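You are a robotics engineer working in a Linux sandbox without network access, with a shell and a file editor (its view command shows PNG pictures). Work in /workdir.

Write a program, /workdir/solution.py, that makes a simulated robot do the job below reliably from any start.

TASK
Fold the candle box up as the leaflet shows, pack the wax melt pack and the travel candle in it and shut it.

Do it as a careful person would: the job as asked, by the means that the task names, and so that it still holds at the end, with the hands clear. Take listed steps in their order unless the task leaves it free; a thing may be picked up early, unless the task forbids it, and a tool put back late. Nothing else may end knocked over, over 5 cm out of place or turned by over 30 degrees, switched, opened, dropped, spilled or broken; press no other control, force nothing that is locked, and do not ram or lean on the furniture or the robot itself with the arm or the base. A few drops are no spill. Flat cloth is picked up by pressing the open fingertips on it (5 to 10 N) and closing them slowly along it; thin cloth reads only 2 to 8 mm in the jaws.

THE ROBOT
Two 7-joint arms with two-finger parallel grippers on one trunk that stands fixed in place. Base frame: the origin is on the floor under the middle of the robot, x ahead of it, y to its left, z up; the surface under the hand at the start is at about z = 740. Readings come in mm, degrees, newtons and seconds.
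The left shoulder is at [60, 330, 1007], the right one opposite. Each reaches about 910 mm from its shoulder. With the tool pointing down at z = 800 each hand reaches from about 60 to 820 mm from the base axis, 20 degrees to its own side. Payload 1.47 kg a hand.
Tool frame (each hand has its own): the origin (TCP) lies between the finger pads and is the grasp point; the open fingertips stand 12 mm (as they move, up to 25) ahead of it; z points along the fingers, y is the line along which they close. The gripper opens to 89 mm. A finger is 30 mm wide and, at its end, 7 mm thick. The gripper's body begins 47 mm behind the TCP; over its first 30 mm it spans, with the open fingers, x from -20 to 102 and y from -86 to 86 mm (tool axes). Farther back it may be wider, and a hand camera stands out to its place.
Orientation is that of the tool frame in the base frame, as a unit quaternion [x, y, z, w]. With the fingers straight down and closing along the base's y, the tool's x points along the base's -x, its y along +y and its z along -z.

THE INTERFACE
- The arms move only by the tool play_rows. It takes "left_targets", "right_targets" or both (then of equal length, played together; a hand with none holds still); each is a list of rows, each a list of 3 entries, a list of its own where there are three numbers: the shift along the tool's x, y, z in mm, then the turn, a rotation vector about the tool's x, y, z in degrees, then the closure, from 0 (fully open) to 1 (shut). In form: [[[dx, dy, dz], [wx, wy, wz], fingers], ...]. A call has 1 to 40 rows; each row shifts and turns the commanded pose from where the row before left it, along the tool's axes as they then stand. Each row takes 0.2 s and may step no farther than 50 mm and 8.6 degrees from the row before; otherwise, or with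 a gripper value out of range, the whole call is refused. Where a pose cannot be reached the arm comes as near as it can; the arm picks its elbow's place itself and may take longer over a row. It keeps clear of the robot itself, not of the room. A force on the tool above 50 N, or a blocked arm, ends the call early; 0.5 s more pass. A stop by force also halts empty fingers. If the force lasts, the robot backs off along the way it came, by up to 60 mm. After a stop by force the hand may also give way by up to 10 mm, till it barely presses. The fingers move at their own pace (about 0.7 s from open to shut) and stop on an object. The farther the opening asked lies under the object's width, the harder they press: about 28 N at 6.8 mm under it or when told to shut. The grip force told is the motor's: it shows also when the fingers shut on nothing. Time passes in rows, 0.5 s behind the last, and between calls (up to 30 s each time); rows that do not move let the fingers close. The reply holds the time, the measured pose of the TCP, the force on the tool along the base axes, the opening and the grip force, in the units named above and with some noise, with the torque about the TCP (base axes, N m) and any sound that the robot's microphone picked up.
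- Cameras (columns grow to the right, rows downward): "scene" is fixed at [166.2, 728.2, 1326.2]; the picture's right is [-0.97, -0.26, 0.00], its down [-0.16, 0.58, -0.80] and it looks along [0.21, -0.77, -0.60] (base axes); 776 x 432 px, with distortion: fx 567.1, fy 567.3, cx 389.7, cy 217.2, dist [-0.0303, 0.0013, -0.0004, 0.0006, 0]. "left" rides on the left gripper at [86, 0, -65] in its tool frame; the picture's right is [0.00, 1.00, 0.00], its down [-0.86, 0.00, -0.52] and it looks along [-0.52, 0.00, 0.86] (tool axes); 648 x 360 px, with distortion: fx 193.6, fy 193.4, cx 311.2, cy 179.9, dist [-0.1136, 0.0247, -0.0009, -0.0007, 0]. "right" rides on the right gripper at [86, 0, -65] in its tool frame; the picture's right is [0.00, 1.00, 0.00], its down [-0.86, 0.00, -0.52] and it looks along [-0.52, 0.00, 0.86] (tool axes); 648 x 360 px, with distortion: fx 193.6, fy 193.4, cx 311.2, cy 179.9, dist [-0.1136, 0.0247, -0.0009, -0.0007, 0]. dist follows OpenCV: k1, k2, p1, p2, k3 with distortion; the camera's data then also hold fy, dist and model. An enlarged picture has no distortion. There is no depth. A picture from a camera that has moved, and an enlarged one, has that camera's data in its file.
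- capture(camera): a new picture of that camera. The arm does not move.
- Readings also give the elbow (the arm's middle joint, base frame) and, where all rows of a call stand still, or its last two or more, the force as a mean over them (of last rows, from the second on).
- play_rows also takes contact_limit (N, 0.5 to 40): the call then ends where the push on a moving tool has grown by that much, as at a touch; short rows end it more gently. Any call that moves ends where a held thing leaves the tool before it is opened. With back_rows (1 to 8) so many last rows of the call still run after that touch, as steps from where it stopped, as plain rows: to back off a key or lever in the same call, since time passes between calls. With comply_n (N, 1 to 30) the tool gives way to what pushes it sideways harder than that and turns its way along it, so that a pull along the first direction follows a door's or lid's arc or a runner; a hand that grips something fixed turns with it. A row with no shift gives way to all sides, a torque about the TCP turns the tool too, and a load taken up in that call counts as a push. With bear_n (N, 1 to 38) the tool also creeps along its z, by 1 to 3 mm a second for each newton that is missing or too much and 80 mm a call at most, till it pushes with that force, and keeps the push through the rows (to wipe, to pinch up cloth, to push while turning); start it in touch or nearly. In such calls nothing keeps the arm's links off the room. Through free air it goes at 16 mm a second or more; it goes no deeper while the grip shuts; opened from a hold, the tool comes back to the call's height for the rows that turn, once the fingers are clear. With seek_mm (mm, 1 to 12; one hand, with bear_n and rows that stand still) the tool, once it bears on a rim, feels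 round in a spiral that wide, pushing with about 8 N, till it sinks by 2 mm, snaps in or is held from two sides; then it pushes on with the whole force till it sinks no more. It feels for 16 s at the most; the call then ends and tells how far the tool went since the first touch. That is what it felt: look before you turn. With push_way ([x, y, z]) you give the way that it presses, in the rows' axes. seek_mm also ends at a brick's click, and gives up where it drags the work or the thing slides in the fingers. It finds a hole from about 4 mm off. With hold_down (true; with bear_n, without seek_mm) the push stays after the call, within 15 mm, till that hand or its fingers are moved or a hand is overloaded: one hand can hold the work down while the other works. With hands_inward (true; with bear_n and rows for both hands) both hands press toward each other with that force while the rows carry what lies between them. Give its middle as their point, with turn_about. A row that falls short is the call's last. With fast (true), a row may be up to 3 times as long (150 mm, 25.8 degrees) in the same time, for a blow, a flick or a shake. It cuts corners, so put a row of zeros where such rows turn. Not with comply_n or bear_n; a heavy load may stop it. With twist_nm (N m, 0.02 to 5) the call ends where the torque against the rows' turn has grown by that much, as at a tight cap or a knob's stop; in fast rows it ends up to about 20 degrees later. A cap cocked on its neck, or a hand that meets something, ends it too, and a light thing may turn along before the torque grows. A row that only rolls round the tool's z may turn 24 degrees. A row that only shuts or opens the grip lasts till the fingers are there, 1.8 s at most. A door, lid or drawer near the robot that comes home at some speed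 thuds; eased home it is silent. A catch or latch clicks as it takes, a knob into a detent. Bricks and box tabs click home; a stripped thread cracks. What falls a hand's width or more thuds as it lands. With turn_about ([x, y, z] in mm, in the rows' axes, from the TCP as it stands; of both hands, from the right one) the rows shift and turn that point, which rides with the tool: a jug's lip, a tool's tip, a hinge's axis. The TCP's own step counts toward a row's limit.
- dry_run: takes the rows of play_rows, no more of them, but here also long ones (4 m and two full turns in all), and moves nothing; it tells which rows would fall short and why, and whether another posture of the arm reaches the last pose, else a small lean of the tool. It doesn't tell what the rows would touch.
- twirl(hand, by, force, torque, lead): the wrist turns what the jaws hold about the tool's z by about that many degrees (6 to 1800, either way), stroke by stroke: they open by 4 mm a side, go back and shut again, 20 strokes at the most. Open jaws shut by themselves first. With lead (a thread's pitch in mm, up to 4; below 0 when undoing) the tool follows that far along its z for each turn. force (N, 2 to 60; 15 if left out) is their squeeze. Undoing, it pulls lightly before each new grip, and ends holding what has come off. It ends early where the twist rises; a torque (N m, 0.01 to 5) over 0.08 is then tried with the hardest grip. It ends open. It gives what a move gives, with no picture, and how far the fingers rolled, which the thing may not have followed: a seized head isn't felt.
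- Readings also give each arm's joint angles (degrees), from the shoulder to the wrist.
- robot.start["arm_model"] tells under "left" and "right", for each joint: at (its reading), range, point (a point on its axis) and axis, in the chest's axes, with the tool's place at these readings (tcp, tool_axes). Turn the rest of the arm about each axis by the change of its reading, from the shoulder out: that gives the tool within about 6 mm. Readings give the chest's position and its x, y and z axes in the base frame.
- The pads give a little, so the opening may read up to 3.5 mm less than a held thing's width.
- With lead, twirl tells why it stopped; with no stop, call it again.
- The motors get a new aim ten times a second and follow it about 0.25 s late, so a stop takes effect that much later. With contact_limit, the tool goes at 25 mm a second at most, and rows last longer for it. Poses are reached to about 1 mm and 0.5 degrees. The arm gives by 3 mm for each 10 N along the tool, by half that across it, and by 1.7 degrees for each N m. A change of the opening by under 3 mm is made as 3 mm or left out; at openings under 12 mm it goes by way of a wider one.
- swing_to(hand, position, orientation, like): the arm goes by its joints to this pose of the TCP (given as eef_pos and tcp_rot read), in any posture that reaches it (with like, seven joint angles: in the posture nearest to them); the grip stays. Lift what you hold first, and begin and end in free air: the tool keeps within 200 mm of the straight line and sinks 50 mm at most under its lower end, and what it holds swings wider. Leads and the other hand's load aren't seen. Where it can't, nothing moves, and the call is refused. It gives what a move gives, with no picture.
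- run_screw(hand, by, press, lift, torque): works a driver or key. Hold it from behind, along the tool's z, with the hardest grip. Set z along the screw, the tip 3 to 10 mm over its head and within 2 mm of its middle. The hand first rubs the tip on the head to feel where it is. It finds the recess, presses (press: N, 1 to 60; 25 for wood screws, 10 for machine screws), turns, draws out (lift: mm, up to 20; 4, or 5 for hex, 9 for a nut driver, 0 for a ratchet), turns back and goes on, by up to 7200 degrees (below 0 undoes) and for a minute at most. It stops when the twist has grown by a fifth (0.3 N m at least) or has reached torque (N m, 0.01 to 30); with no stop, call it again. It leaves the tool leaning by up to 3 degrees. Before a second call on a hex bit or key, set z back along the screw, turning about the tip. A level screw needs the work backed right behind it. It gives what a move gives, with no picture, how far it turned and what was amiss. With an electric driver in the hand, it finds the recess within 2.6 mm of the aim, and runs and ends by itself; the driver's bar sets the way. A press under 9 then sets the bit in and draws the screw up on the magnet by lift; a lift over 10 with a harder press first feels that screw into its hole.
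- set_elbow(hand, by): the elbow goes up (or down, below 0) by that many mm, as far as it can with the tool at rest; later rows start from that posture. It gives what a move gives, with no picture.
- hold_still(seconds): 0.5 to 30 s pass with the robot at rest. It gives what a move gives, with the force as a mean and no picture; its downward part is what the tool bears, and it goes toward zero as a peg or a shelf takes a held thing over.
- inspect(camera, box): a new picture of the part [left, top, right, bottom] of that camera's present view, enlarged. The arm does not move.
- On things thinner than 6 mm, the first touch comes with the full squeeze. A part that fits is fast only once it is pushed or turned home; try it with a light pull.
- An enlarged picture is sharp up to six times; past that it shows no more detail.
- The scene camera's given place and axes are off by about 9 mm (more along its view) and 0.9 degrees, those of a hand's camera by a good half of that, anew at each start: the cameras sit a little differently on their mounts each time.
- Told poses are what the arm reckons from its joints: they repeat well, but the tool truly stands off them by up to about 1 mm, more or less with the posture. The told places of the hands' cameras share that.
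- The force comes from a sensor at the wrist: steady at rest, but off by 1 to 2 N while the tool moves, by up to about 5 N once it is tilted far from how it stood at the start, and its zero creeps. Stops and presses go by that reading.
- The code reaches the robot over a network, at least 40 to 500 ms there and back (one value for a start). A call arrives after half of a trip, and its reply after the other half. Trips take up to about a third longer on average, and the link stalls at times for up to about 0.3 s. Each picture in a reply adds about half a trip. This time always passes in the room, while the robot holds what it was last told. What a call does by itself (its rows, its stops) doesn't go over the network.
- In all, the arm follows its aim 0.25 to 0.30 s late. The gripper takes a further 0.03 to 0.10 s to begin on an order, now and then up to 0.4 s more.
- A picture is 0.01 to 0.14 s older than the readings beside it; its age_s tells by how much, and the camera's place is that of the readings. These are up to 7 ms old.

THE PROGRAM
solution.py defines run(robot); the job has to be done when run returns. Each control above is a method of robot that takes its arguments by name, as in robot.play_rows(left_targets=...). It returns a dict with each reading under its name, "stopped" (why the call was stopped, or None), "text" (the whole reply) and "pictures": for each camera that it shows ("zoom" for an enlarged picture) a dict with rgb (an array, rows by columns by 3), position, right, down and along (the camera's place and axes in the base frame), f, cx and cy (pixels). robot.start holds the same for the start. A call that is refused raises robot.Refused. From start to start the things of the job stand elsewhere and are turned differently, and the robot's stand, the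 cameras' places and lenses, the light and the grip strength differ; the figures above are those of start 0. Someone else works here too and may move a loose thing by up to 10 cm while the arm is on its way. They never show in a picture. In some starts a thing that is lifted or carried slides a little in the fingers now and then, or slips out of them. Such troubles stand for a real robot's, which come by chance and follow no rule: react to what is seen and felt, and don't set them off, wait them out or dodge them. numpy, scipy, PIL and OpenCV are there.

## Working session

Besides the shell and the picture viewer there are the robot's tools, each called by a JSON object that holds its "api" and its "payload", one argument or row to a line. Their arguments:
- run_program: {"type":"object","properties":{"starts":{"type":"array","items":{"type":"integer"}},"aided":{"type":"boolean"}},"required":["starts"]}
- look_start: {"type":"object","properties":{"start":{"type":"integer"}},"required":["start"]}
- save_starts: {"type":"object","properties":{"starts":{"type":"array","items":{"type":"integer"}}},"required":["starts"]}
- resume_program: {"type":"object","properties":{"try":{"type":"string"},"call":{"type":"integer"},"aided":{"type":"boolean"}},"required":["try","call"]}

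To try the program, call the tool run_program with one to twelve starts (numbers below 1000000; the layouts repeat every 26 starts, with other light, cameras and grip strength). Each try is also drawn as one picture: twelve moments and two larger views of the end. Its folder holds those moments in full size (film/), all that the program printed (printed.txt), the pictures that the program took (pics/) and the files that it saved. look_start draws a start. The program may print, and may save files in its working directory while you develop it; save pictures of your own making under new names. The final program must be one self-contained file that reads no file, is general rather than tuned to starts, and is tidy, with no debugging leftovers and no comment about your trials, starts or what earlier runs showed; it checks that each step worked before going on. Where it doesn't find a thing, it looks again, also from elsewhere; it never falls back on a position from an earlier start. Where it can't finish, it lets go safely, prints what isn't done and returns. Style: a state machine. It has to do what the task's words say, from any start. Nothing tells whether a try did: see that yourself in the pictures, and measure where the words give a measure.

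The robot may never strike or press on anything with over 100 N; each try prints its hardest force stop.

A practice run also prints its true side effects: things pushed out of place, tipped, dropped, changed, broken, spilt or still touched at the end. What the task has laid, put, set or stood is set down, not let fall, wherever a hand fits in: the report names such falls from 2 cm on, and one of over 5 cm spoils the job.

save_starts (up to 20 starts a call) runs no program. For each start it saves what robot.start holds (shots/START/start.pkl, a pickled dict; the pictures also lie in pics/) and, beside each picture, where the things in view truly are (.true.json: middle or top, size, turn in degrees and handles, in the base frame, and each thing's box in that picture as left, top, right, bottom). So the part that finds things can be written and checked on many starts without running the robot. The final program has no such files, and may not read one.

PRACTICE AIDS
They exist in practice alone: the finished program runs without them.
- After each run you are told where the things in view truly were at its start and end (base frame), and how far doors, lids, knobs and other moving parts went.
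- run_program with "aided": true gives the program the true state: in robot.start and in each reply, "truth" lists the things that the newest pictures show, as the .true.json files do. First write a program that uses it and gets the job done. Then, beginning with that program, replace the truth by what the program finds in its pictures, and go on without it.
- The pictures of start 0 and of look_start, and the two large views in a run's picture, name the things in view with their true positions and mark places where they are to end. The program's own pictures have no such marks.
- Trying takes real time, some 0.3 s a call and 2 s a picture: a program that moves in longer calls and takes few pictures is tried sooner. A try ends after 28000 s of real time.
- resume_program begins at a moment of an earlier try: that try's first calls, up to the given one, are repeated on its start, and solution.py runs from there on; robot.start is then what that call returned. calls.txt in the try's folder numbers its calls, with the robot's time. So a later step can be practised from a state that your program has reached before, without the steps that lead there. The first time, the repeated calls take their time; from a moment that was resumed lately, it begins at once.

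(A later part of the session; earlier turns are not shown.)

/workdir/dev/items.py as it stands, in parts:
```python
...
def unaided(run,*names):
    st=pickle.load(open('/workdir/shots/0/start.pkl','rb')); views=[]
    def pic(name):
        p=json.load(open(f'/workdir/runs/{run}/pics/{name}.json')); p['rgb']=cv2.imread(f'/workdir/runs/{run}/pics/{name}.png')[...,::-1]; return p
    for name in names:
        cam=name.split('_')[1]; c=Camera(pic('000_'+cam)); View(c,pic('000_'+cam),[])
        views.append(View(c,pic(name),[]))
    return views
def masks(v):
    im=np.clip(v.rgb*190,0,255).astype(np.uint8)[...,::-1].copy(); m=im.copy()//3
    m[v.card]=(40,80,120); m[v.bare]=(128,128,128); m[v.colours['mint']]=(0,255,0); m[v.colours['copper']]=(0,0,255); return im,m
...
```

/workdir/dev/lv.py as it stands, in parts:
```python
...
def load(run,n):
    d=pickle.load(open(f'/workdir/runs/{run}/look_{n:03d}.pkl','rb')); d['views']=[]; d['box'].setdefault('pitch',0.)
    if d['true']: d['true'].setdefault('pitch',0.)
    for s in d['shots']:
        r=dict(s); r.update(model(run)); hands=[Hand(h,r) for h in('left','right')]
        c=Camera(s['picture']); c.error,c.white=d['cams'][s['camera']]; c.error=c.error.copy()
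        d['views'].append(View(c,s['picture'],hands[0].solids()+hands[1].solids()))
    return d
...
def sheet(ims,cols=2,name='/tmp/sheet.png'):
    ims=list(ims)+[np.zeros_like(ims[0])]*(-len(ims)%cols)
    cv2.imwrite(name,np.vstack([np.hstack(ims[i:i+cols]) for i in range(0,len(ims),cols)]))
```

```bash
cd /workdir && cat dev/items.py; echo ------; cat dev/itemstats.py; echo -----; cat dev/lv.py; echo ----; cat src/dev_tail.py; cat src/build.sh; cat dev/some.sh
```

```text
"item views of dev runs + unaided pictures"
import sys; sys.path.insert(0,'/workdir/dev')
from lv import *
import json
def unaided(run,*names):
    st=pickle.load(open('/workdir/shots/0/start.pkl','rb')); views=[]
    def pic(name):
        p=json.load(open(f'/workdir/runs/{run}/pics/{name}.json')); p['rgb']=cv2.imread(f'/workdir/runs/{run}/pics/{name}.png')[...,::-1]; return p
    for name in names:
        cam=name.split('_')[1]; c=Camera(pic('000_'+cam)); View(c,pic('000_'+cam),[])
        views.append(View(c,pic(name),[]))
    return views
def masks(v):
    im=np.clip(v.rgb*190,0,255).astype(np.uint8)[...,::-1].copy(); m=im.copy()//3
    m[v.card]=(40,80,120); m[v.bare]=(128,128,128); m[v.colours['mint']]=(0,255,0); m[v.colours['copper']]=(0,0,255); return im,m
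def crop(v,p,ims,r=50,k=3):
    c=v.project(vec(*p)).round().astype(int); x=np.clip(c[0]-r,0,CANVAS[0]-2*r); y=np.clip(c[1]-r,0,CANVAS[1]-2*r)
    return [cv2.resize(i[y:y+2*r,x:x+2*r],None,fx=k,fy=k,interpolation=cv2.INTER_NEAREST) for i in ims]
------
import sys; sys.path.insert(0,'/workdir/dev')
from items import *
rows=[]
for d in sorted(glob.glob('/workdir/runs/0[678]*_start*')):
    run=os.path.basename(d)
    if int(run[:3])<63: continue
    for f in sorted(glob.glob(d+'/look_*.pkl')):
        n=int(f[-7:-4])
        if n<14 and n not in(1,2): continue
        L=pickle.load(open(f,'rb'))
        if L['state'] not in('pack_candle','survey') or not L['true']: continue
        try: L=load(run,n)
        except Exception as e: continue
        t=L['truth'].get('travel candle')
        if not t: continue
        place=dict(x=t['centre'][0],y=t['centre'][1],z=t['centre'][2]-14,yaw=0)
        if place['z']>750: continue
        for v in L['views']:
            r,g,b=np.log(v.rgb).transpose(2,0,1); ruddy,warm=r-g,g-b
            inner=v.draw([placed(CANDLE.shape,place)])>0; ring=inner&(v.draw([placed(CANDLE.label,place)])==0)&v.seen
            far=cv2.dilate(np.uint8(inner),np.ones((11,11)))==0
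            card=(v.draw(box_solids(L['true']))>0)&far&v.seen&(ruddy>.05)&(g>-1.8)
            if ring.sum()<50 or card.sum()<300: continue
            rows.append((run,n,L['state'],place['z'],np.c_[ruddy[ring],warm[ring],g[ring]][::max(1,ring.sum()//400)],np.c_[ruddy[card],warm[card],g[card]][::max(1,card.sum()//1500)]))
pickle.dump(rows,open('/tmp/itemstats.pkl','wb')); print(len(rows))
-----
"load look pickles: from lv import *; L=load(run,n)"
import pickle,glob,os,sys,time
exec(open('/workdir/src/p1_base.py').read()+open('/workdir/src/p2_vision.py').read()+open('/workdir/src/p3_job.py').read())
np.set_printoptions(precision=1,suppress=True,linewidth=200)
_m={}
def model(run):
    if run not in _m: _m[run]=pickle.load(open(sorted(glob.glob(f'/workdir/runs/{run}/state_*.pkl'))[0],'rb'))['model']
    return _m[run]
def load(run,n):
    d=pickle.load(open(f'/workdir/runs/{run}/look_{n:03d}.pkl','rb')); d['views']=[]; d['box'].setdefault('pitch',0.)
    if d['true']: d['true'].setdefault('pitch',0.)
    for s in d['shots']:
        r=dict(s); r.update(model(run)); hands=[Hand(h,r) for h in('left','right')]
        c=Camera(s['picture']); c.error,c.white=d['cams'][s['camera']]; c.error=c.error.copy()
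        d['views'].append(View(c,s['picture'],hands[0].solids()+hands[1].solids()))
    return d
def show(view,solids=None,extra=None,crop=True,scale=1.6):
    im=np.clip(view.rgb*190,0,255).astype(np.uint8)[...,::-1].copy(); im[~view.seen]=(im[~view.seen]*.5).astype(np.uint8)+np.uint8([40,0,0])
    im=cv2.resize(im,None,fx=scale,fy=scale,interpolation=cv2.INTER_CUBIC)
    if solids is not None:
        rows=view.outline(solids)
        if len(rows):
            px=view.trace(np.vstack(solids),rows); off,tell=view.edges(px,rows[:,3:],3)
            for p,o,t in zip(px,off,tell): cv2.circle(im,tuple(((p+.5)*scale-.5).round().astype(int)),1,(0,200,0) if t and abs(o)<1.8 else (0,0,255) if t else (255,128,0),-1)
    for s in extra or []: cv2.polylines(im,[cv2.convexHull(((view.project(s)+.5)*scale).astype(np.int32))],True,(255,0,255),1)
    if crop and solids is not None:
        c=np.clip(view.project(np.vstack(solids)),0,CANVAS); c=(c.min(0)+c.max(0))/2*scale; w,h=640,440
        x=int(np.clip(c[0]-w/2,0,im.shape[1]-w)); y=int(np.clip(c[1]-h/2,0,im.shape[0]-h)); im=im[y:y+h,x:x+w]
    return im
def sheet(ims,cols=2,name='/tmp/sheet.png'):
    ims=list(ims)+[np.zeros_like(ims[0])]*(-len(ims)%cols)
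    cv2.imwrite(name,np.vstack([np.hstack(ims[i:i+cols]) for i in range(0,len(ims),cols)]))
----


# ============================================================================ DEV HARNESS
import pickle, time, os, traceback
np.set_printoptions(precision=1, suppress=True, linewidth=250)
SHORT = {'left side':'LS','right side':'RS','left front ear':'LFE','right front ear':'RFE','left back ear':'LBE','right back ear':'RBE','front wall':'FW','wall top':'WT','inner wall':'IW','back wall':'BW','lid':'LID','left lid wing':'LW','right lid wing':'RW','lid flap':'FL'}
def hinge_of(name, m):
    near, far = ('right', 'left') if m > 0 else ('left', 'right')
    n = name.replace(near, 'near').replace(far, 'far').replace(' side', '').replace('lid wing', 'wing').replace('lid flap', 'flap')
    return {'front wall': 'front', 'wall top': 'top', 'inner wall': 'inner', 'back wall': 'back'}.get(n, n)
_fit_box = fit_box; FITS = []
def fit_box(*a, **k):
    FITS.append(_fit_box(*a, **k)); return FITS[-1]
class Dev(Job):
    last = property(lambda s: max(FITS, key=lambda f: np.divide(*f.agreement.sum(axis=0) + (0, 30))))
    TRUTH = False; STOP = None
    def __init__(s, robot):
        s.lines = []; s.n = 0; s.truth = {}; s.shown = {}; s.state = '-'; s.t0 = time.time(); s.shots = []; s.nlook = 0
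        for t in robot.start.get('truth') or []: s.truth[t['name']] = t
        Job.__init__(s, robot)
    def log(s, *a):
        s.lines.append(re.sub(r'\. ', ' ', re.sub(r'\[ +', '[', re.sub(r' +', ' ', ' '.join(str(x) for x in a)))).replace('.]', ']'))
        open('log.txt', 'w').write('\n'.join(s.lines) + '\n')
    def call(s, control, **k):
        s.n += 1
        q0 = s.readings.get(str(k.get('hand')) + '_joint angles')
        try: r = Job.call(s, control, **k)
        except Failed as e: s.log('#%d' % s.n, control, 'REFUSED', e); s.n -= 1; raise
        s.cur = {t['name']: t for t in r.get('truth') or []}; s.truth.update(s.cur)
        if control == 'capture':
            s.shots.append({a: b for a, b in s.readings.items() if a not in ('pictures', 'arm_model')} | {'picture': r['pictures'][k['camera']], 'camera': k['camera']})
            return r
        out = []
        for name, v in s.cur.items():
            if 'now' in v and name[11:] in SHORT:
                key = SHORT[name[11:]]
                if abs(v['now'] - s.shown.get(key, 0)) >= 1.5: out.append('%s=%.0f' % (key, v['now'])); s.shown[key] = v['now']
        fs = bs = ''
        for name in ('yellow t-shirt', 'towel', 'box leaflet', 'wax melt pack', 'travel candle'):
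            if name in s.cur:
                c = vec(*s.cur[name]['centre'])
                if np.abs(c - s.shown.setdefault('_' + name, c)).max() > 3: out.append('%s%s' % (name[-6:], c.round().astype(int))); s.shown['_' + name] = c
        tee = s.cur.get('yellow t-shirt')
        if tee and 'own_corners' in tee:
            c = np.array(tee['own_corners'], float); c0 = s.shown.setdefault('_c0', c); d = np.linalg.norm(c - c0, axis=1)
            if np.abs(d - s.shown.setdefault('_cd', d)).max() > 5: out.append('tee%s' % d.round().astype(int)); s.shown['_cd'] = d
        if 'mirror' in s.box:
            b = s.cur.get('candle box')
            if b:
                v = np.r_[s.to_box(vec(*b['centre'])) - (0, 0, 1.3), (b['yaw'] - s.box['yaw'] + 180) % 360 - 180, b['tilt']]
                if np.abs(v).max() > 1.6: bs = 'box%s' % v.round().astype(int)
            for h in (s.front, s.rear):
                if np.linalg.norm(h.force) > 1.5: fs += ' %s%s@%s' % ('F' if h is s.front else 'K', s.push(h), s.tip(h).round().astype(int))
                if 1 < h.width < 12 or (h.width > 12 and h.read('gripper_force') > 3): fs += ' w%.1f' % h.width
        for h in s.hands:
            mg = np.minimum(h.joints - h.chain.low, h.chain.high - h.joints)
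            if (mg.min() < 8 or abs(h.joints[5]) < 15) and (h.name + '_targets' in k): fs += ' %sq%s' % (h.name[0], h.joints.round().astype(int))
        extra = [l[:330 if 'short' in l else 130] for l in r['text'].split('\n') if any(w in l for w in ('leant', 'sound', 'heard', 'click', 'short', 'stopped', 'itself'))]
        if any('short' in e for e in extra): extra.append('qL%s qR%s' % (s.left.joints, s.right.joints))
        h = s.right
        if control != 'hold_still' and ('right_targets' in k or k.get('hand') == 'right'):
            _, _, P, A = h.chain.forward(h.joints); m = -P[3, 1] + 85 * abs(A[3, 1]) + 55 - h.chain.side_room
            if m > 15 or any('leant' in e for e in extra): extra.append('WALL+%.0f %s' % (m, h.joints.round()))
        if control == 'swing_to' and (r['stopped'] or np.abs(vec(*k['like']) - r[k['hand'] + '_joint angles']).max() > 12): extra.append('%s -> %s at %s' % (q0, vec(*k['like']), r[k['hand'] + '_joint angles']))
        who = ''.join('F' if h is s.front else 'K' for h in s.hands if h.name + '_targets' in k or k.get('hand') == h.name)
        what = {'play_rows': 'bear' if 'bear_n' in k else '', 'hold_still': 'wait', 'swing_to': 'swing'}[control]
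        line = [f for f in traceback.extract_stack() if f.name in STATES or f.name in ('fold_side', 'fold_ears', 'pack', 'lift_far_edge', 'let_go', 'press_tabs_home')]
        s.log('#%d t%.0f' % (s.n, r['t']), 'L%d' % line[-1].lineno if line else '', who + what, fs, ' '.join(out), bs, '; '.join(extra))
        return r
    def true_box(s):
        t = s.truth; c = t.get('candle box')
        if not c: return None
        b = dict(s.box); m = b.get('mirror', 1)
        for name, v in t.items():
            if 'now' in v and name[11:] in SHORT: b[hinge_of(name[11:], m)] = v['now']
        yaw, o = c['yaw'], vec(*c['centre'][:2]); P, Q = [(0, 0)], [o]
        L = {'left side': (-69, 0), 'right side': (69, 0), 'front wall': (0, -64), 'back wall': (0, 64)}
        if abs(b['back']) < 4 and abs(b['lid']) < 4: L.update({'lid': (0, 103), 'lid flap': (0, 221)})
        for k, p in L.items():
            if 'candle box ' + k in s.fresh: P.append(p); Q.append(s.fresh['candle box ' + k]['pivot'][:2])
        b['rise'] = 0.
        if s.state == 'crease_near_side' and c['tilt'] > 0:
            b['rise'] = float(np.degrees(np.arcsin((c['centre'][2] - 741.3) / 69))); b['near'] = 0.
        P, Q = np.array(P, float), np.array(Q, float); P[:, 0] = m * 69 + (P[:, 0] - m * 69) * cosd(b['rise'])
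        if len(P) >= 4:
            H = (P - P.mean(0)).T @ (Q - Q.mean(0)); yaw = np.degrees(np.arctan2(H[0, 1] - H[1, 0], H[0, 0] + H[1, 1]))
        o = Q.mean(0) - turn(UP, yaw)[:2, :2] @ P.mean(0)
        b.update(x=o[0], y=o[1], yaw=yaw); return b
    def look(s, *hands):
        s.shots = []; before = dict(s.box); views = Job.look(s, *hands); s.fresh = {}
        for shot in s.shots: s.fresh.update({t['name']: t for t in shot.get('truth') or []})
        s.nlook += 1
        pickle.dump(dict(shots=s.shots, state=s.state, box=before, loose=getattr(s, 'loose', None), forms=list(getattr(s, 'forms', ())), true=s.true_box(), truth=s.truth, call=s.n,
                         cams={h.name: (c.error.copy(), c.white) for h, c in s.cameras.items()}), open('look_%03d.pkl' % s.nlook, 'wb'))
        return views
    def compare(s, tag, keys=()):
        t = s.true_box()
        if t is None: return s.log(tag, vec(s.box['x'], s.box['y'], s.box['yaw']), {k: round(s.box[k]) for k in keys})
        d = box_axes(s.box).T @ (s.box['x'] - t['x'], s.box['y'] - t['y'], 0)
        s.log(tag, vec(d[0], d[1], (s.box['yaw'] - t['yaw'] + 180) % 360 - 180), ' '.join('%s %.0f/%.0f' % (k, s.box[k], t[k]) for k in keys))
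    def locate(s, *forms, **loose):
        s.loose = loose; s.forms = forms; FITS.clear()
        if not s.TRUTH:
            try: views = Job.locate(s, *forms, **loose)
            except Failed: s.log('  loc%d %.2f' % (s.nlook, np.divide(*s.last.agreement.sum(0)))); raise
            finally: s.loose = None
            s.compare('  loc%d %.2f' % (s.nlook, np.divide(*s.last.agreement.sum(0))), [*loose, *(k for k in ('near wing', 'flap', 'inner') if forms and k in forms[0])]); return views
        prior = dict(s.box); s.step_back, keep = (lambda: (_ for _ in ()).throw(Failed('unsure'))), s.step_back
        got = []; s.look = lambda *h: got.append(Dev.look(s, *h)) or got[-1]
        try: Job.locate(s, *forms, **loose); s.compare('  shadow%d' % s.nlook, loose)
        except Failed: s.log('  shadow%d unsure' % s.nlook)
        del s.look, s.step_back; s.loose = None
        t = s.true_box(); s.box = prior; s.box.update({k: t[k] for k in ('x', 'y', 'yaw', *loose, *(forms[0] if forms else ()))})
        return got[-1]
    def calibrate(s, views):
        ok = Job.calibrate(s, views); s.compare('calib %s' % ok); s.log(*(c.error for c in s.cameras.values()))
        tp = pickle.load(open('/workdir/dev/trueposes.pkl', 'rb')); s.layout = min(range(26), key=lambda n: np.linalg.norm(np.subtract(tp[n][0][:2], (s.box['x'], s.box['y']))) + abs((tp[n][1] - s.box['yaw'] + 180) % 360 - 180)); s.log('layout', s.layout); return ok
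    def seek(s, item, *hands):
        Job.seek(s, item, *hands); p = s.places[item.name]; t = s.truth.get(item.name)
        if t: s.log('  seek', item.name, vec(p['x'] - t['centre'][0], p['y'] - t['centre'][1], (p['yaw'] - t['yaw'] + 90) % 180 - 90))
    def save(s):
        pickle.dump(dict(box=s.box, items=s.places, packed=s.packed, edge=s.edge, snag=s.snag, cloths=s.cloths, region=s.region, room=s.right.chain.side_room, model={k: s.robot.start.get(k) for k in ('arm_model',)},
                         cams={h.name: (c.error, c.white) for h, c in s.cameras.items()}, joints={h.name: h.joints for h in s.hands}, aims={h.name: tuple(h.aim) for h in s.hands}, state=s.state, n=s.n, truth=s.truth, shown=s.shown), open('state_%03d.pkl' % s.n, 'wb'))
    def restore(s, d):
        s.box, s.edge, s.cloths, s.region, s.right.chain.side_room, s.n = d['box'], d['edge'], d.get('cloths') or (d['middle'] - 262, d['middle'] + 262), d['region'], d['room'], d['n']
        s.box.setdefault('pitch', 0.); s.snag = d.get('snag')
        s.places, s.packed = d['items'], d.get('packed', {'pack_candle': [WAX.name], 'tuck_wings': [WAX.name, CANDLE.name]}.get(d['state'], []))
        s.front, s.rear = s.hands[::s.box['mirror']]; s.truth = d['truth'] | s.truth; s.shown = d['shown']; s.saved = d['cams']
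        if not CONFIG.get('foreign'):
            for h in s.hands: h.aim = Way(*d['aims'][h.name])
    def view(s, hand, picture):
        if hand not in s.cameras and hasattr(s, 'saved'):
            c = s.cameras[hand] = Camera(picture); c.error, c.white = s.saved[hand.name]
        return Job.view(s, hand, picture)
STATES = [k for k, f in vars(Job).items() if callable(f) and f.__code__.co_argcount == 1 and k not in ('run', 'packing_step', 'free_place', 'in_the_way', 'press_tabs_home', 'unpacked')]
def wrap(name):
    def f(s):
        if s.STOP == name: s.log('STOP'); s.state = name; s.save(); return 'done'
        s.state = name; s.log('==', name, '#%d t%.0f real%.0f' % (s.n, s.readings['t'], time.time() - s.t0), '' if s.snag is None else s.snag); s.save()
        fault = CONFIG.get('inject', {}).get(getattr(s, 'layout', None))
        if fault == 'flap_out' and name == 'tuck_flap' and not hasattr(s, 'faulted'):
            s.faulted = True; at = lambda z: s.way((0, -33, z), tool(180), 0); s.script = []
            s.move(s.front, at(130), at(95)); s.move(s.front, at(52), step=4); s.wait(5); s.rise(130, s.front); return 'check_lid'
        try: return getattr(Job, name)(s)
        except Failed as e: s.log('FAILED', e); raise
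    return f
for _k in STATES: setattr(Dev, _k, wrap(_k))
def run(robot):
    Dev.TRUTH, Dev.STOP, Dev.TRIES = CONFIG.get('truth', False), CONFIG.get('stop'), CONFIG.get('tries', 3)
    state = 'survey'
    if 'resume' in CONFIG:
        d = pickle.load(open(CONFIG['resume'], 'rb')); robot.start.update(d['model']); state = CONFIG.get('state', d['state'])
    s = Dev(robot); s.log('wall clock', time.strftime('%H:%M:%S', time.gmtime()))
    if 'resume' in CONFIG: s.restore(d)
    try: s.run(state)
    except Exception: s.log(traceback.format_exc()); raise
    finally: s.log('end real%.0f' % (time.time() - s.t0), time.strftime('%H:%M:%S', time.gmtime()), 'edge', s.edge, s.cloths, {k: round(v) for k, v in s.shown.items() if k[0] != '_'})
#!/bin/sh
# build.sh final | build.sh "truth=True, stop='x'"
cd /workdir/src
cat p1_base.py p2_vision.py p3_job.py > ../solution.py
if [ "$1" != final ]; then cat dev_tail.py >> ../solution.py; echo "CONFIG = dict($1)" >> ../solution.py; fi
python -m py_compile ../solution.py
# some.sh N... : fake runs in two halves, costs printed
cd /workdir; export OMP_NUM_THREADS=1 C=1; rm -f /tmp/fake/rec*.pkl
A=$(echo "$@" | tr ' ' '\n' | awk 'NR%2'); B=$(echo "$@" | tr ' ' '\n' | awk 'NR%2==0')
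python src/fake.py $A > /tmp/f1.txt 2>&1 & python src/fake.py $B > /tmp/f2.txt 2>&1; wait; cat /tmp/f1.txt /tmp/f2.txt | grep -v "folded, packed\|^room" | sort -n; python dev/rep.py | cut -c1-300
```

```bash
cd /workdir && cat src/p1_base.py
```

```text
"""Folds the candle box, packs the wax melt pack and the travel candle in it and shuts it.

The job is a state machine (class Job). Every state looks first, acts, and checks what it did.
Motions are written in the box frame: origin in the middle of the box floor on the table,
+Y toward the lid, +X toward the side that is nearer to the robot, z up. The "front" hand works
at the front wall, the "rear" hand at the lid. Lengths are in mm, angles in degrees, forces in N.
"""
import copy
import re
from collections import Counter, namedtuple
from contextlib import suppress
from functools import partial
from itertools import product, takewhile

import cv2
import numpy as np
from scipy.spatial.transform import Rotation

TABLE = 740.0
X, Y, UP = np.eye(3)


class Failed(Exception):
    """A step did not work."""


# ---------------------------------------------------------------------------- geometry

def vec(*values):
    return np.array(values, float)


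def sind(angle):
    return np.sin(np.radians(angle))


def cosd(angle):
    return np.cos(np.radians(angle))


def turn(axis, angle):
    """The rotation about a unit axis."""
    return cv2.Rodrigues(np.radians(angle) * np.asarray(axis, float))[0]


def rotation_between(start, end):
    """The rotation vector that takes one frame to another, in the first one's axes."""
    return Rotation.from_matrix(start.T @ end).as_rotvec(degrees=True)


def unit(vector):
    return vector / np.linalg.norm(vector)


def frame(z, x):
    z = unit(z)
    x = unit(x - z * (x @ z))
    return np.column_stack([x, np.cross(z, x), z])


def cuboid(low, high):
    return np.array(list(product(*zip(low, high))), float)


# ---------------------------------------------------------------------------- arms and grippers

OPEN = 88.8
PAD_HALF_WIDTH = 15.0
PAD_THICKNESS = 6.5
GRIPPER_SOLIDS = [cuboid((-24, -56, z - 28), (36, 56, z)) for z in range(-44, -200, -28)] + [
    cuboid((30, -22, -104), (114, 22, -60)), cuboid((-58, -22, -124), (-24, 22, -76))]
# Balls round the gripper, with some room: x, y, z in the tool frame and the radius.
GRIPPER_BALLS = np.array([(0, 0, -255, 50), (0, 0, -215, 50), (0, 0, -175, 50),
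                          (-38, 0, -100, 32), (60, 0, -82, 28), (93, 0, -82, 30),
                          *((0, side * y, z, radius) for side in (1, -1) for y, z, radius in
                            ((22, -130, 42), (22, -75, 42), (62, -42, 26), (30, 0, 28)))], float)
# Balls round an arm, with more room: the link (upper arm, elbow, forearm, wrist), the percentage
# of its length, the offset to the arm's outer side and the radius.
ARM_BALLS = np.array([(0, 0, -85, 76), (0, 20, -85, 76), (0, 40, -85, 76), (0, 40, 0, 76), (0, 80, 0, 76),
                      (1, 0, -25, 74), (1, 0, 50, 74), (1, 45, 65, 62), (1, 90, 55, 62),
                      (2, 45, 0, 68), (2, 60, 0, 68), (2, 75, 0, 68), (2, 85, 40, 58), (2, 100, 45, 58),
                      (3, 0, 0, 64), (3, 0, -20, 64), (3, 50, -10, 64)])
MAST = vec(-95, 0)      # the post between the robot's arms

Way = namedtuple("Way", "position axes closure")


def tool(camera, lean=0.0, toward=0.0):
    """Fingers down, the camera at one azimuth, the wrist leant toward another."""
    upright = frame(-UP, vec(cosd(camera), sind(camera), 0))
    return turn((-sind(toward), cosd(toward), 0), lean) @ upright


def tip_depth(width):
    """How far the fingertips stand ahead of the TCP at this opening."""
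    return np.sqrt(55.0 ** 2 - (width / 2 - 8.9) ** 2) - 29.8


FINGER_EDGE = (-PAD_HALF_WIDTH, 0, tip_depth(0))    # the shut fingertips' edge away from the camera


def closure(width):
    return float(np.clip(1 - width / OPEN, 0, 1))


def divide(start, end, count):
    """So many even steps from one waypoint to the next."""
    spin = np.radians(rotation_between(start.axes, end.axes))
    return [Way(start.position + share * (end.position - start.position),
                start.axes @ cv2.Rodrigues(share * spin)[0], end.closure)
            for share in np.arange(1, count + 1) / count]


def steps_needed(start, end, step):
    shift = np.linalg.norm(end.position - start.position)
    spin = rotation_between(start.axes, end.axes)
    most = 23.0 if shift < 0.01 and np.linalg.norm(spin[:2]) < 0.01 else 8.0
    return int(np.ceil(max(shift / step, np.linalg.norm(spin) / most, 0.5) - 1e-6))


def gripper_balls(position, axes):
    return np.c_[position + GRIPPER_BALLS[:, :3] @ axes.T, GRIPPER_BALLS[:, 3]]


def crowding(balls, others):
    """Grows as two sets of balls overlap; each is given moment by moment, or once if it is at rest."""
    if balls.ndim == others.ndim == 3:
        balls, others = balls[:len(others)], others[:len(balls)]
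    ours, theirs = balls[..., :, None, :], others[..., None, :, :]
    overlap = ours[..., 3] + theirs[..., 3] - np.linalg.norm(ours[..., :3] - theirs[..., :3], axis=-1)
    return ((np.maximum(0, overlap.max(axis=(0, 2))) / 13) ** 4).sum()


class Chain:
    """An arm's kinematics, for choosing postures that later rows can follow."""

    def __init__(self, start, name):
        model = start["arm_model"][name]
        chest, axes = np.array(start["chest position"]), np.array(start["chest axes"]).T
        self.outward = 1 if name == "left" else -1
        self.home = np.array(model["at"])
        self.low, self.high = np.array(model["range"]).T
        self.points = np.array(model["point"]) @ axes.T + chest
        self.axes = np.array(model["axis"]) @ axes.T
        self.axes /= np.linalg.norm(self.axes, axis=1, keepdims=True)
        self.tcp = axes @ model["tcp"] + chest
        self.tool = Rotation.from_matrix(axes @ np.array(model["tool_axes"]).T).as_matrix()
        self.side_room = np.inf if name == "left" else 450.0

    def forward(self, joints):
        """The tool's position and axes, and each joint's point and axis."""
        spin, shift = np.eye(3), np.zeros(3)
        points, axes = np.empty((7, 3)), np.empty((7, 3))
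        for i, angle in enumerate(joints - self.home):
            points[i], axes[i] = spin @ self.points[i] + shift, spin @ self.axes[i]
            spin = spin @ turn(self.axes[i], angle)
            shift = points[i] - spin @ self.points[i]
        return spin @ self.tcp + shift, spin @ self.tool, points, axes

    @staticmethod
    def jacobian(position, points, axes):
        return np.vstack([np.cross(axes, position - points).T / 300, axes.T])

    def solve(self, way, joints):
        """The joints at a waypoint, found by the least motion from these; None if out of reach."""
        for _ in range(30):
            position, axes, points, joint_axes = self.forward(joints)
            spin = axes @ cv2.Rodrigues(axes.T @ way.axes)[0].ravel()
            error = np.concatenate([(way.position - position) / 300, spin])
            size = np.linalg.norm(error)
            if size < 1e-3:
                return joints
            jacobian = self.jacobian(position, points, joint_axes)
            damped = jacobian @ jacobian.T + 1e-4 * np.eye(6)
            change = jacobian.T @ np.linalg.solve(damped, error * min(1, 0.3 / size))
            joints = joints + np.degrees(change)
        return None

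    def limbs(self, position, tool_axes, points, axes):
        """Balls round the arm, from the shoulder to the wrist."""
        shoulder, elbow, wrist = points[[1, 3, 5]]
        bend = wrist - axes[4] * (axes[4] @ (wrist - elbow))
        starts = np.array([shoulder, elbow, bend, wrist])
        ends = np.array([points[2], (bend + wrist) / 2, wrist, position - 247 * tool_axes[:, 2]])
        link, percent, offset, radius = ARM_BALLS.T
        return np.c_[starts[link] + (ends - starts)[link] * percent[:, None] / 100
                     + self.outward * axes[[1, 3, 5, 5]][link] * offset[:, None], radius]

    def strains(self, joints):
        """Penalties for an arm far out, near the mast or its shoulder, a low elbow, singularities and limits."""
        position, tool_axes, points, axes = pose = self.forward(joints)
        elbow, wrist, flange = self.outward * vec(points[3], points[5], position - 280 * tool_axes[:, 2])[:, 1]
        beyond = max(elbow + 85 * abs(axes[3, 1]), wrist + 15, flange) + 55 - self.side_room
        limbs = self.limbs(*pose)
        gap = (np.linalg.norm(limbs[:, :2] - MAST, axis=1) - limbs[:, 3]).min()
        cramp = np.linalg.norm(limbs[-5:, None, :3] - limbs[:5, :3], axis=-1).min()
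        ease = np.linalg.svd(self.jacobian(position, points, axes), compute_uv=False)[-1]
        margin = np.delete(np.minimum(joints - self.low, self.high - joints), 3).min()
        shortfalls = (beyond, 47 - gap, 140 - cramp, 1250 - points[3, 2], 0.35 - ease, 30 - abs(joints[5]), 30 - margin)
        return ((np.maximum(0, shortfalls) / (17, 11, 13, 60, 0.055, 9, 13)) ** (4, 3, 3, 2, 2, 2, 4)
                * (5, 1, 1, 1, 1, 1, 2))

    def swing_strain(self, path):
        """Grows as a swing takes the arm near things, or the tool down or off the straight line."""
        places = np.array([self.forward(joints)[0] for joints in path])
        astray = np.linalg.norm(places - np.linspace(places[0], places[-1], len(path)), axis=1).max()
        sunk = places[[0, -1], 2].min() - places[:, 2].min()
        return max(self.strains(joints)[:2].sum() for joints in path) + (astray / 110) ** 4 + (sunk / 25) ** 4

    def balls(self, joints):
        """Balls round the arm and the gripper."""
        pose = self.forward(joints)
        return np.vstack([self.limbs(*pose), gripper_balls(*pose[:2])])

    def follow(self, joints, ways):
        """The joints at each waypoint when rows lead through them, and the worst strain on the way."""
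        worst, here, path = self.strains(joints), ways[0], []
        for way in ways:
            count = steps_needed(here, way, 20.0)
            if count > 1:
                for row in divide(here, way, (count + 2) // 3):
                    reached = self.solve(row, joints)
                    joints = joints if reached is None else reached
                    worst = np.maximum(worst, 500 if reached is None else self.strains(joints))
                here = way
            path.append(joints)
        return path, worst.sum()

    def postures(self, way):
        """Some easy postures at a waypoint that differ in the elbow's place or the wrist's roll."""
        offset = way.position - self.points[0]
        bearing = -self.outward * np.degrees(np.arctan2(offset[1], offset[0]))
        found = []
        for swivel, tilt, roll in product((0, -35, 35, -70, 70, -95, 95), (-15, 15, -45, 45), (-110, 110)):
            joints = self.solve(way, vec(bearing + swivel, tilt, -swivel, 120, 0, 60, roll))
            if joints is not None:
                joints = (joints + 180) % 360 - 180
                if self.strains(joints).sum() < 50 and all(np.abs(joints - other).max() > 12 for other in found):
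                    found.append(joints)
        return found

    def ends_a_swing(self, joints):
        """With the upper arm upright, a swing might end with the shoulder turned any way."""
        return abs(joints[1]) > 8 and np.all((self.low < joints) & (joints < self.high))


# How an arm may follow waypoints: by rows alone, or after a swing into a posture. transit holds its
# balls on the way to the first waypoint, limbs the arm's balls at each of them.
Course = namedtuple("Course", "swing cost transit limbs")
Swing = namedtuple("Swing", "start end posture")


class Hand:
    """One hand: its readings and its last waypoint (aim)."""

    def __init__(self, name, readings):
        self.name, self.readings = name, readings
        self.chain = Chain(readings, name)
        self.aim = Way(self.position, self.axes, closure(self.width))

    def read(self, key):
        return np.array(self.readings[f"{self.name}_{key}"], float)

    position = property(lambda self: self.read("eef_pos"))
    axes = property(lambda self: Rotation.from_quat(self.read("tcp_rot")).as_matrix())
    force = property(lambda self: self.read("contact_force"))
    width = property(lambda self: float(self.read("grip_width")))
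    joints = property(lambda self: self.read("joint angles"))

    def aim_where_it_is(self):
        self.aim = Way(self.position, self.axes, self.aim.closure)

    def shifted(self, shift=(0, 0, 0), width=None):
        """The present aim, shifted along the base axes."""
        return Way(self.aim.position + shift, self.aim.axes,
                   self.aim.closure if width is None else closure(width))

    def aloft(self, way, other=(0, 0), room=0):
        """A waypoint near this one with room for a swing, also from the other hand's position."""
        x, y, z = way.position + 60 * UP
        if np.hypot(x - other[0], y - other[1]) < room:
            y = other[1] + room * self.chain.outward
        return Way(vec(min(x, 560), y, max(z, TABLE + 210)), way.axes, self.aim.closure)

    def courses(self, ways, other=None):
        """The courses for following waypoints; with the other hand's position, also those with a swing."""
        chain = self.chain

        def rows(joints, start, end, count):
            return chain.follow(joints, [start, *divide(start, end, count)])

        def onward(joints):
            path, strain = chain.follow(joints, [*ways, self.aloft(ways[-1])])
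            return strain, np.array([chain.limbs(*chain.forward(at)) for at in path[:-1]])

        def course(swing, transit, cost, strain, limbs):
            return Course(swing, cost + strain, np.array([*map(chain.balls, transit[1:])]), limbs)
        direct, cost = rows(self.joints, self.aim, ways[0], 9)
        found = [course(None, direct, cost / 2, *onward(direct[-1]))]
        if other is None:
            return found
        for room in (200, 120, 0):
            start = self.aloft(self.aim, other, room)
            rising, at_first = rows(self.joints, self.aim, start, 3)
            if at_first < 20:
                break
        for posture in chain.postures(ways[0]):
            rest = onward(posture)
            for end in (self.aloft(ways[0], other, 200), start._replace(axes=ways[0].axes)):
                backward, at_last = rows(posture, ways[0], end, 4)
                if chain.ends_a_swing(backward[-1]):
                    swinging = np.linspace(rising[-1], backward[-1], 10)
                    effort = 5 + np.abs(backward[-1] - rising[-1]).sum() / 300 + chain.swing_strain(swinging)
                    found.append(course(Swing(start, end, backward[-1]), [*rising, *swinging, *backward[::-1]],
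                                        at_first + at_last / 2 + effort, *rest))
        return found

    def solids(self):
        """Convex hulls of the gripper's body and the forearm, which may hide things."""
        position, axes = self.position, self.axes
        links = [*self.chain.forward(self.joints)[2][3:6], position - 230 * axes[:, 2]]
        block = cuboid((-48,) * 3, (48,) * 3)
        return ([position + solid @ axes.T for solid in GRIPPER_SOLIDS]
                + [point + block for a, b in zip(links, links[1:]) for point in np.linspace(a, b, 5)])


# One step of a rehearsed state: each hand's waypoint, and the hands that approach theirs in it.
Moment = namedtuple("Moment", "ways approaching")


class Body:
    """Moves both hands through waypoints given in the base frame."""

    def __init__(self, robot):
        self.robot = robot
        self.readings = dict(robot.start)
        self.left, self.right = self.hands = [Hand(n, self.readings) for n in ("left", "right")]
        self.script = []

    def call(self, control, **arguments):
        try:
            reply = getattr(self.robot, control)(**arguments)
        except self.robot.Refused as refusal:
            raise Failed(f"{control} was refused: {refusal}") from None
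        self.readings.update(reply)
        return reply

    def require(self, fine, trouble):
        if not fine:
            raise Failed(trouble)

    def wait(self, seconds):
        self.call("hold_still", seconds=seconds)

    def move(self, hand, *ways, **options):
        return self.play({hand: ways}, **options)

    def play(self, paths, step=35.0, **options):
        """Plays equally long lists of waypoints together; returns the last reply."""
        hands, legs = list(paths), list(zip(*paths.values()))
        for _ in range(12):
            rows, last = [], [hand.aim for hand in hands]
            for leg in legs:
                count = max(steps_needed(a, b, step) for a, b in zip(last, leg))
                rows += zip(*(divide(a, b, count) for a, b in zip(last, leg)))
                last = leg
            reply, done = self.play_rows(hands, rows[:40], options)
            stop = reply["stopped"]
            if stop and "left the tool" in stop:
                row = re.search(r"row (\d+)", stop)
                done = int(row.group(1)) - 1 if row else 0
            elif stop and "as was asked" in stop:
                return reply
            elif stop:
                raise Failed(stop)
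            legs = rows[done:]
            if not legs:
                return reply
        raise Failed("the move was interrupted again and again")

    def play_rows(self, hands, rows, options):
        """Returns the reply and how many rows ran: one that falls a little short ends the call."""
        targets = {}
        for hand, ways in zip(hands, zip(*rows)):
            targets[hand.name + "_targets"] = [
                [(a.axes.T @ (b.position - a.position)).tolist(),
                 rotation_between(a.axes, b.axes).tolist(), b.closure]
                for a, b in zip((hand.aim, *ways), ways)]
        reply = self.call("play_rows", **targets, **options)
        misses = re.findall(r"(\d+): .*?short by ([\d.]+) mm and ([\d.]+) degrees", reply["text"])
        for hand, way in zip(hands, rows[-1]):
            hand.aim = way
            if reply["stopped"] or misses:
                hand.aim_where_it_is()
            elif "bear_n" in options:
                hand.aim = way._replace(position=hand.position)
        if any(float(mm) > 4 or float(degrees) > 4 for _, mm, degrees in misses):
            raise Failed("a pose was out of reach")
        return reply, min([len(rows)] + [int(row) for row, _, _ in misses])

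    def bear(self, hand, force, direction, seconds=2.0, stay=False, shift=(0, 0, 0)):
        """Pushes along a direction of the base frame; with stay, till the hand is next moved."""
        if force > 15 and -hand.force @ direction < 4:
            self.bear(hand, 8, direction, 1.0, stay)
        way = hand.aim.axes.T @ unit(direction)
        keep = {"hold_down": True} if stay else {}
        return self.move(hand, *[hand.shifted(shift)] * round(seconds / 0.2), step=3, bear_n=force,
                         push_way=way.tolist(), **keep)

    def rise(self, height, *hands):
        """Lifts hands straight up into free air, where aim and pose agree again."""
        self.play({hand: [hand.shifted(UP * max(0, TABLE + height - hand.aim.position[2]))] * 2
                   for hand in hands})
        for hand in hands:
            if (np.linalg.norm(hand.position - hand.aim.position) > 1.5
                    or np.linalg.norm(rotation_between(hand.axes, hand.aim.axes)) > 1):
                hand.aim_where_it_is()

    def approach(self, hovers):
        """Takes hands to waypoints in free air, the farther one first, in postures fit for what is to follow."""
        ahead = self.moments_ahead(hovers)
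        waiting = sorted(hovers, key=lambda hand: hovers[hand].position[0])
        while waiting:
            hand = waiting.pop()
            courses = self.best_courses(hand, ahead, bool(waiting))
            for other in waiting:
                self.give_way(other, courses[0].transit)
            self.take_course(hand, hovers[hand], courses)

    def other(self, hand):
        return self.right if hand is self.left else self.left

    def moments_ahead(self, hovers):
        """What the script expects from this approach on."""
        while self.script and not self.script[0].approaching:
            self.script.pop(0)
        self.script = self.script[1:]
        return [Moment({hand.name: hovers.get(hand, hand.aim) for hand in self.hands}, ()), *self.script]

    def courses_ahead(self, hand, other, ahead, may_swing):
        """A hand's courses up to its next approach, past the other hand's gripper."""
        ahead = list(takewhile(lambda moment: hand.name not in moment.approaching, ahead))
        gripper = np.array([gripper_balls(*moment.ways[other.name][:2]) for moment in ahead])
        return [course._replace(cost=course.cost + crowding(course.limbs, gripper))
                for course in hand.courses([moment.ways[hand.name] for moment in ahead],
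                                           other.position if may_swing else None)]

    def best_courses(self, hand, ahead, other_is_free):
        """A hand's courses that suit what lies ahead of both arms; best first."""
        other = self.other(hand)
        standing = other.chain.balls(other.joints)
        for may_swing in (False, True):
            theirs = self.courses_ahead(other, hand, ahead, may_swing and other_is_free)
            ours = self.courses_ahead(hand, other, ahead, may_swing)
            costs = [our.cost + (0 if other_is_free else crowding(our.transit, standing))
                     + min(their.cost + crowding(our.limbs, their.limbs) for their in theirs) for our in ours]
            if costs[0] < 12:
                break
        return [ours[i]._replace(cost=costs[i]) for i in np.argsort(costs)]

    def effort(self, script):
        """The least cost of a script that begins with an approach of both hands."""
        return self.best_courses(self.right, [script[0]._replace(approaching=()), *script[1:]], True)[0].cost

    def give_way(self, hand, transit):
        """Moves a hand toward its own side till its arm is clear of the other's transit."""
        ways = [hand.shifted(distance * hand.chain.outward * Y) for distance in range(0, 301, 50)]
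        for way, joints in zip(ways, hand.chain.follow(hand.joints, ways)[0]):
            if crowding(transit, hand.chain.balls(joints)) < 2:
                break
        if way is not ways[0]:
            courses = hand.courses([way], self.other(hand).position)
            self.take_course(hand, way, sorted(courses, key=lambda course: course.cost + crowding(
                transit, course.transit[-1]) + crowding(course.transit, transit[0])))

    def take_course(self, hand, way, courses):
        """Goes to a waypoint by the first of these courses for which the robot finds a way."""
        for course in courses:
            self.require(course.cost < courses[0].cost + 100, f"the {hand.name} arm found no safe way")
            if course.swing is None or self.swing(hand, *course.swing):
                break
        self.move(hand, way, step=45.0)

    def swing(self, hand, start, end, posture):
        """Goes by rows to one waypoint and by the joints to another; tells whether the robot would."""
        if hand.aim is not start:
            self.move(hand, start, step=45.0)
            hand.aim = start
        try:
            self.call("swing_to", hand=hand.name, position=end.position.tolist(), like=posture.tolist(),
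                      orientation=Rotation.from_matrix(end.axes).as_quat().tolist())
        except Failed:
            return False
        hand.aim = end
        self.require(np.linalg.norm(hand.position - end.position) < 5 and np.abs(hand.joints - posture).max() < 40,
                     "the arm did not reach its posture")
        return True
```

```bash
cd /workdir && sed -i "s/if d\['true'\]: d\['true'\].setdefault('pitch',0.)/if d['true']: d['true'].setdefault('pitch',0.); d['true'].setdefault('mirror',1)/" dev/lv.py && time python dev/itemstats.py
```

```text
702
real	0m22.735s
user	0m17.502s
sys	0m2.503s
```

```bash
cd /workdir && cat > /tmp/st.py <<'E'
import pickle,numpy as np
rows=pickle.load(open('/tmp/itemstats.pkl','rb'))
tests={'now':lambda r,w,l:r>np.maximum(.11,.85*w+.02),'.85w+.05':lambda r,w,l:r>np.maximum(.11,.85*w+.05),'.7w+.09':lambda r,w,l:r>.7*w+.09,'1.0w+.02':lambda r,w,l:r>np.maximum(.11,w+.02),
'.8w+.05-.02l':lambda r,w,l:r>np.maximum(.11,.8*w+.05-.02*l),'1.1w+.0':lambda r,w,l:r>np.maximum(.13,1.1*w),'1.0w+.04':lambda r,w,l:r>np.maximum(.13,w+.04),'.9w+.05':lambda r,w,l:r>np.maximum(.13,.9*w+.05)}
for st,sel in (('survey',lambda x:x[2]=='survey'),('table',lambda x:x[2]!='survey' and x[3]<741.5),('inbox',lambda x:x[2]!='survey' and x[3]>=741.5)):
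    R=[x for x in rows if sel(x)]; print(st,len(R))
    for n,t in tests.items():
        f=lambda a:(t(*a.T)&(a[:,1]>.04)&(a[:,2]>-1.8)).mean()
        tp=np.array([f(x[4]) for x in R]); fp=np.array([f(x[5]) for x in R])
        print('  %-14s tp p2 %.2f p10 %.2f med %.2f | fp med %.3f p90 %.3f p98 %.3f max %.3f'%(n,*np.percentile(tp,[2,10,50]),*np.percentile(fp,[50,90,98,100])))
E
python /tmp/st.py
```

```text
survey 416
  now            tp p2 0.10 p10 0.24 med 0.58 | fp med 0.000 p90 0.001 p98 0.004 max 0.007
  .85w+.05       tp p2 0.10 p10 0.24 med 0.57 | fp med 0.000 p90 0.000 p98 0.001 max 0.006
  .7w+.09        tp p2 0.08 p10 0.21 med 0.54 | fp med 0.000 p90 0.000 p98 0.001 max 0.005
  1.0w+.02       tp p2 0.10 p10 0.24 med 0.57 | fp med 0.000 p90 0.000 p98 0.002 max 0.006
  .8w+.05-.02l   tp p2 0.09 p10 0.23 med 0.57 | fp med 0.000 p90 0.000 p98 0.001 max 0.006
  1.1w+.0        tp p2 0.09 p10 0.22 med 0.57 | fp med 0.000 p90 0.000 p98 0.001 max 0.005
  1.0w+.04       tp p2 0.08 p10 0.22 med 0.56 | fp med 0.000 p90 0.000 p98 0.001 max 0.005
  .9w+.05        tp p2 0.08 p10 0.22 med 0.56 | fp med 0.000 p90 0.000 p98 0.001 max 0.005
table 246
  now            tp p2 0.74 p10 0.80 med 0.87 | fp med 0.000 p90 0.004 p98 0.011 max 0.035
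  .85w+.05       tp p2 0.72 p10 0.78 med 0.86 | fp med 0.000 p90 0.001 p98 0.002 max 0.004
  .7w+.09        tp p2 0.67 p10 0.73 med 0.83 | fp med 0.000 p90 0.000 p98 0.001 max 0.002
  1.0w+.02       tp p2 0.73 p10 0.79 med 0.86 | fp med 0.000 p90 0.001 p98 0.003 max 0.005
  .8w+.05-.02l   tp p2 0.71 p10 0.77 med 0.86 | fp med 0.000 p90 0.000 p98 0.001 max 0.001
  1.1w+.0        tp p2 0.70 p10 0.76 med 0.85 | fp med 0.000 p90 0.001 p98 0.003 max 0.005
  1.0w+.04       tp p2 0.68 p10 0.75 med 0.83 | fp med 0.000 p90 0.000 p98 0.001 max 0.001
  .9w+.05        tp p2 0.69 p10 0.75 med 0.84 | fp med 0.000 p90 0.000 p98 0.001 max 0.002
inbox 40
  now            tp p2 0.64 p10 0.70 med 0.90 | fp med 0.000 p90 0.003 p98 0.005 max 0.005
  .85w+.05       tp p2 0.61 p10 0.66 med 0.85 | fp med 0.000 p90 0.000 p98 0.000 max 0.001
  .7w+.09        tp p2 0.60 p10 0.62 med 0.83 | fp med 0.000 p90 0.000 p98 0.000 max 0.000
  1.0w+.02       tp p2 0.58 p10 0.62 med 0.80 | fp med 0.000 p90 0.000 p98 0.001 max 0.001
  .8w+.05-.02l   tp p2 0.59 p10 0.64 med 0.84 | fp med 0.000 p90 0.000 p98 0.000 max 0.000
  1.1w+.0        tp p2 0.54 p10 0.58 med 0.72 | fp med 0.000 p90 0.001 p98 0.001 max 0.001
  1.0w+.04       tp p2 0.52 p10 0.56 med 0.70 | fp med 0.000 p90 0.000 p98 0.000 max 0.000
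  .9w+.05        tp p2 0.58 p10 0.61 med 0.80 | fp med 0.000 p90 0.000 p98 0.000 max 0.000
```

```bash
cd /workdir && cat > /tmp/st2.py <<'E'
import sys; sys.path.insert(0,'/workdir/dev')
from items import *
ims=[]
for run,names in (('083_start247',['315_left','345_left']),('083_start227',['301_left','302_right','306_left','307_right'])):
    for v in unaided(run,*names):
        r,g,b=np.log(v.rgb).transpose(2,0,1); ruddy,warm=r-g,g-b
        v.colours['copper']=(ruddy>np.maximum(.11,.8*warm+.05-.02*g))&(warm>.04)&(g>-1.8)
        im,m=masks(v)
        d=cv2.GaussianBlur(np.float32(v.colours['copper']),(0,0),8); y,x=np.unravel_index(d.argmax(),d.shape); x=np.clip(x-80,0,660); y=np.clip(y-80,0,280)
        ims+=[cv2.resize(i[y:y+160,x:x+160],None,fx=2,fy=2,interpolation=cv2.INTER_NEAREST) for i in (im,m)]
sheet(ims,4)
E
python /tmp/st2.py; grep -n "" runs/083_start227/printed.txt; sed -n 280,310p runs/083_start227/calls.txt | cut -c1-200
```

```text
1:pack_candle: the travel candle slipped out.
2:pack_candle: the travel candle was not found.
3:pack_candle: the travel candle was not found.
4:pack_candle: the travel candle was not found.
5:Not done: pack candle and the steps after it.
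280 521.3 s capture
281 522.6 s play_rows
282 523.6 s play_rows
283 523.8 s capture
284 524.0 s capture
285 525.3 s play_rows
286 526.4 s play_rows
287 527.4 s play_rows
288 528.5 s play_rows
289 530.0 s play_rows
290 531.5 s play_rows
291 531.6 s capture
292 532.0 s capture
293 532.4 s capture
294 533.6 s play_rows
295 534.7 s play_rows
296 534.8 s capture
297 535.0 s capture
298 536.3 s play_rows
299 537.4 s play_rows
300 537.5 s capture
301 537.7 s capture
302 539.0 s play_rows
303 540.0 s play_rows
304 541.1 s play_rows
305 542.2 s play_rows
```

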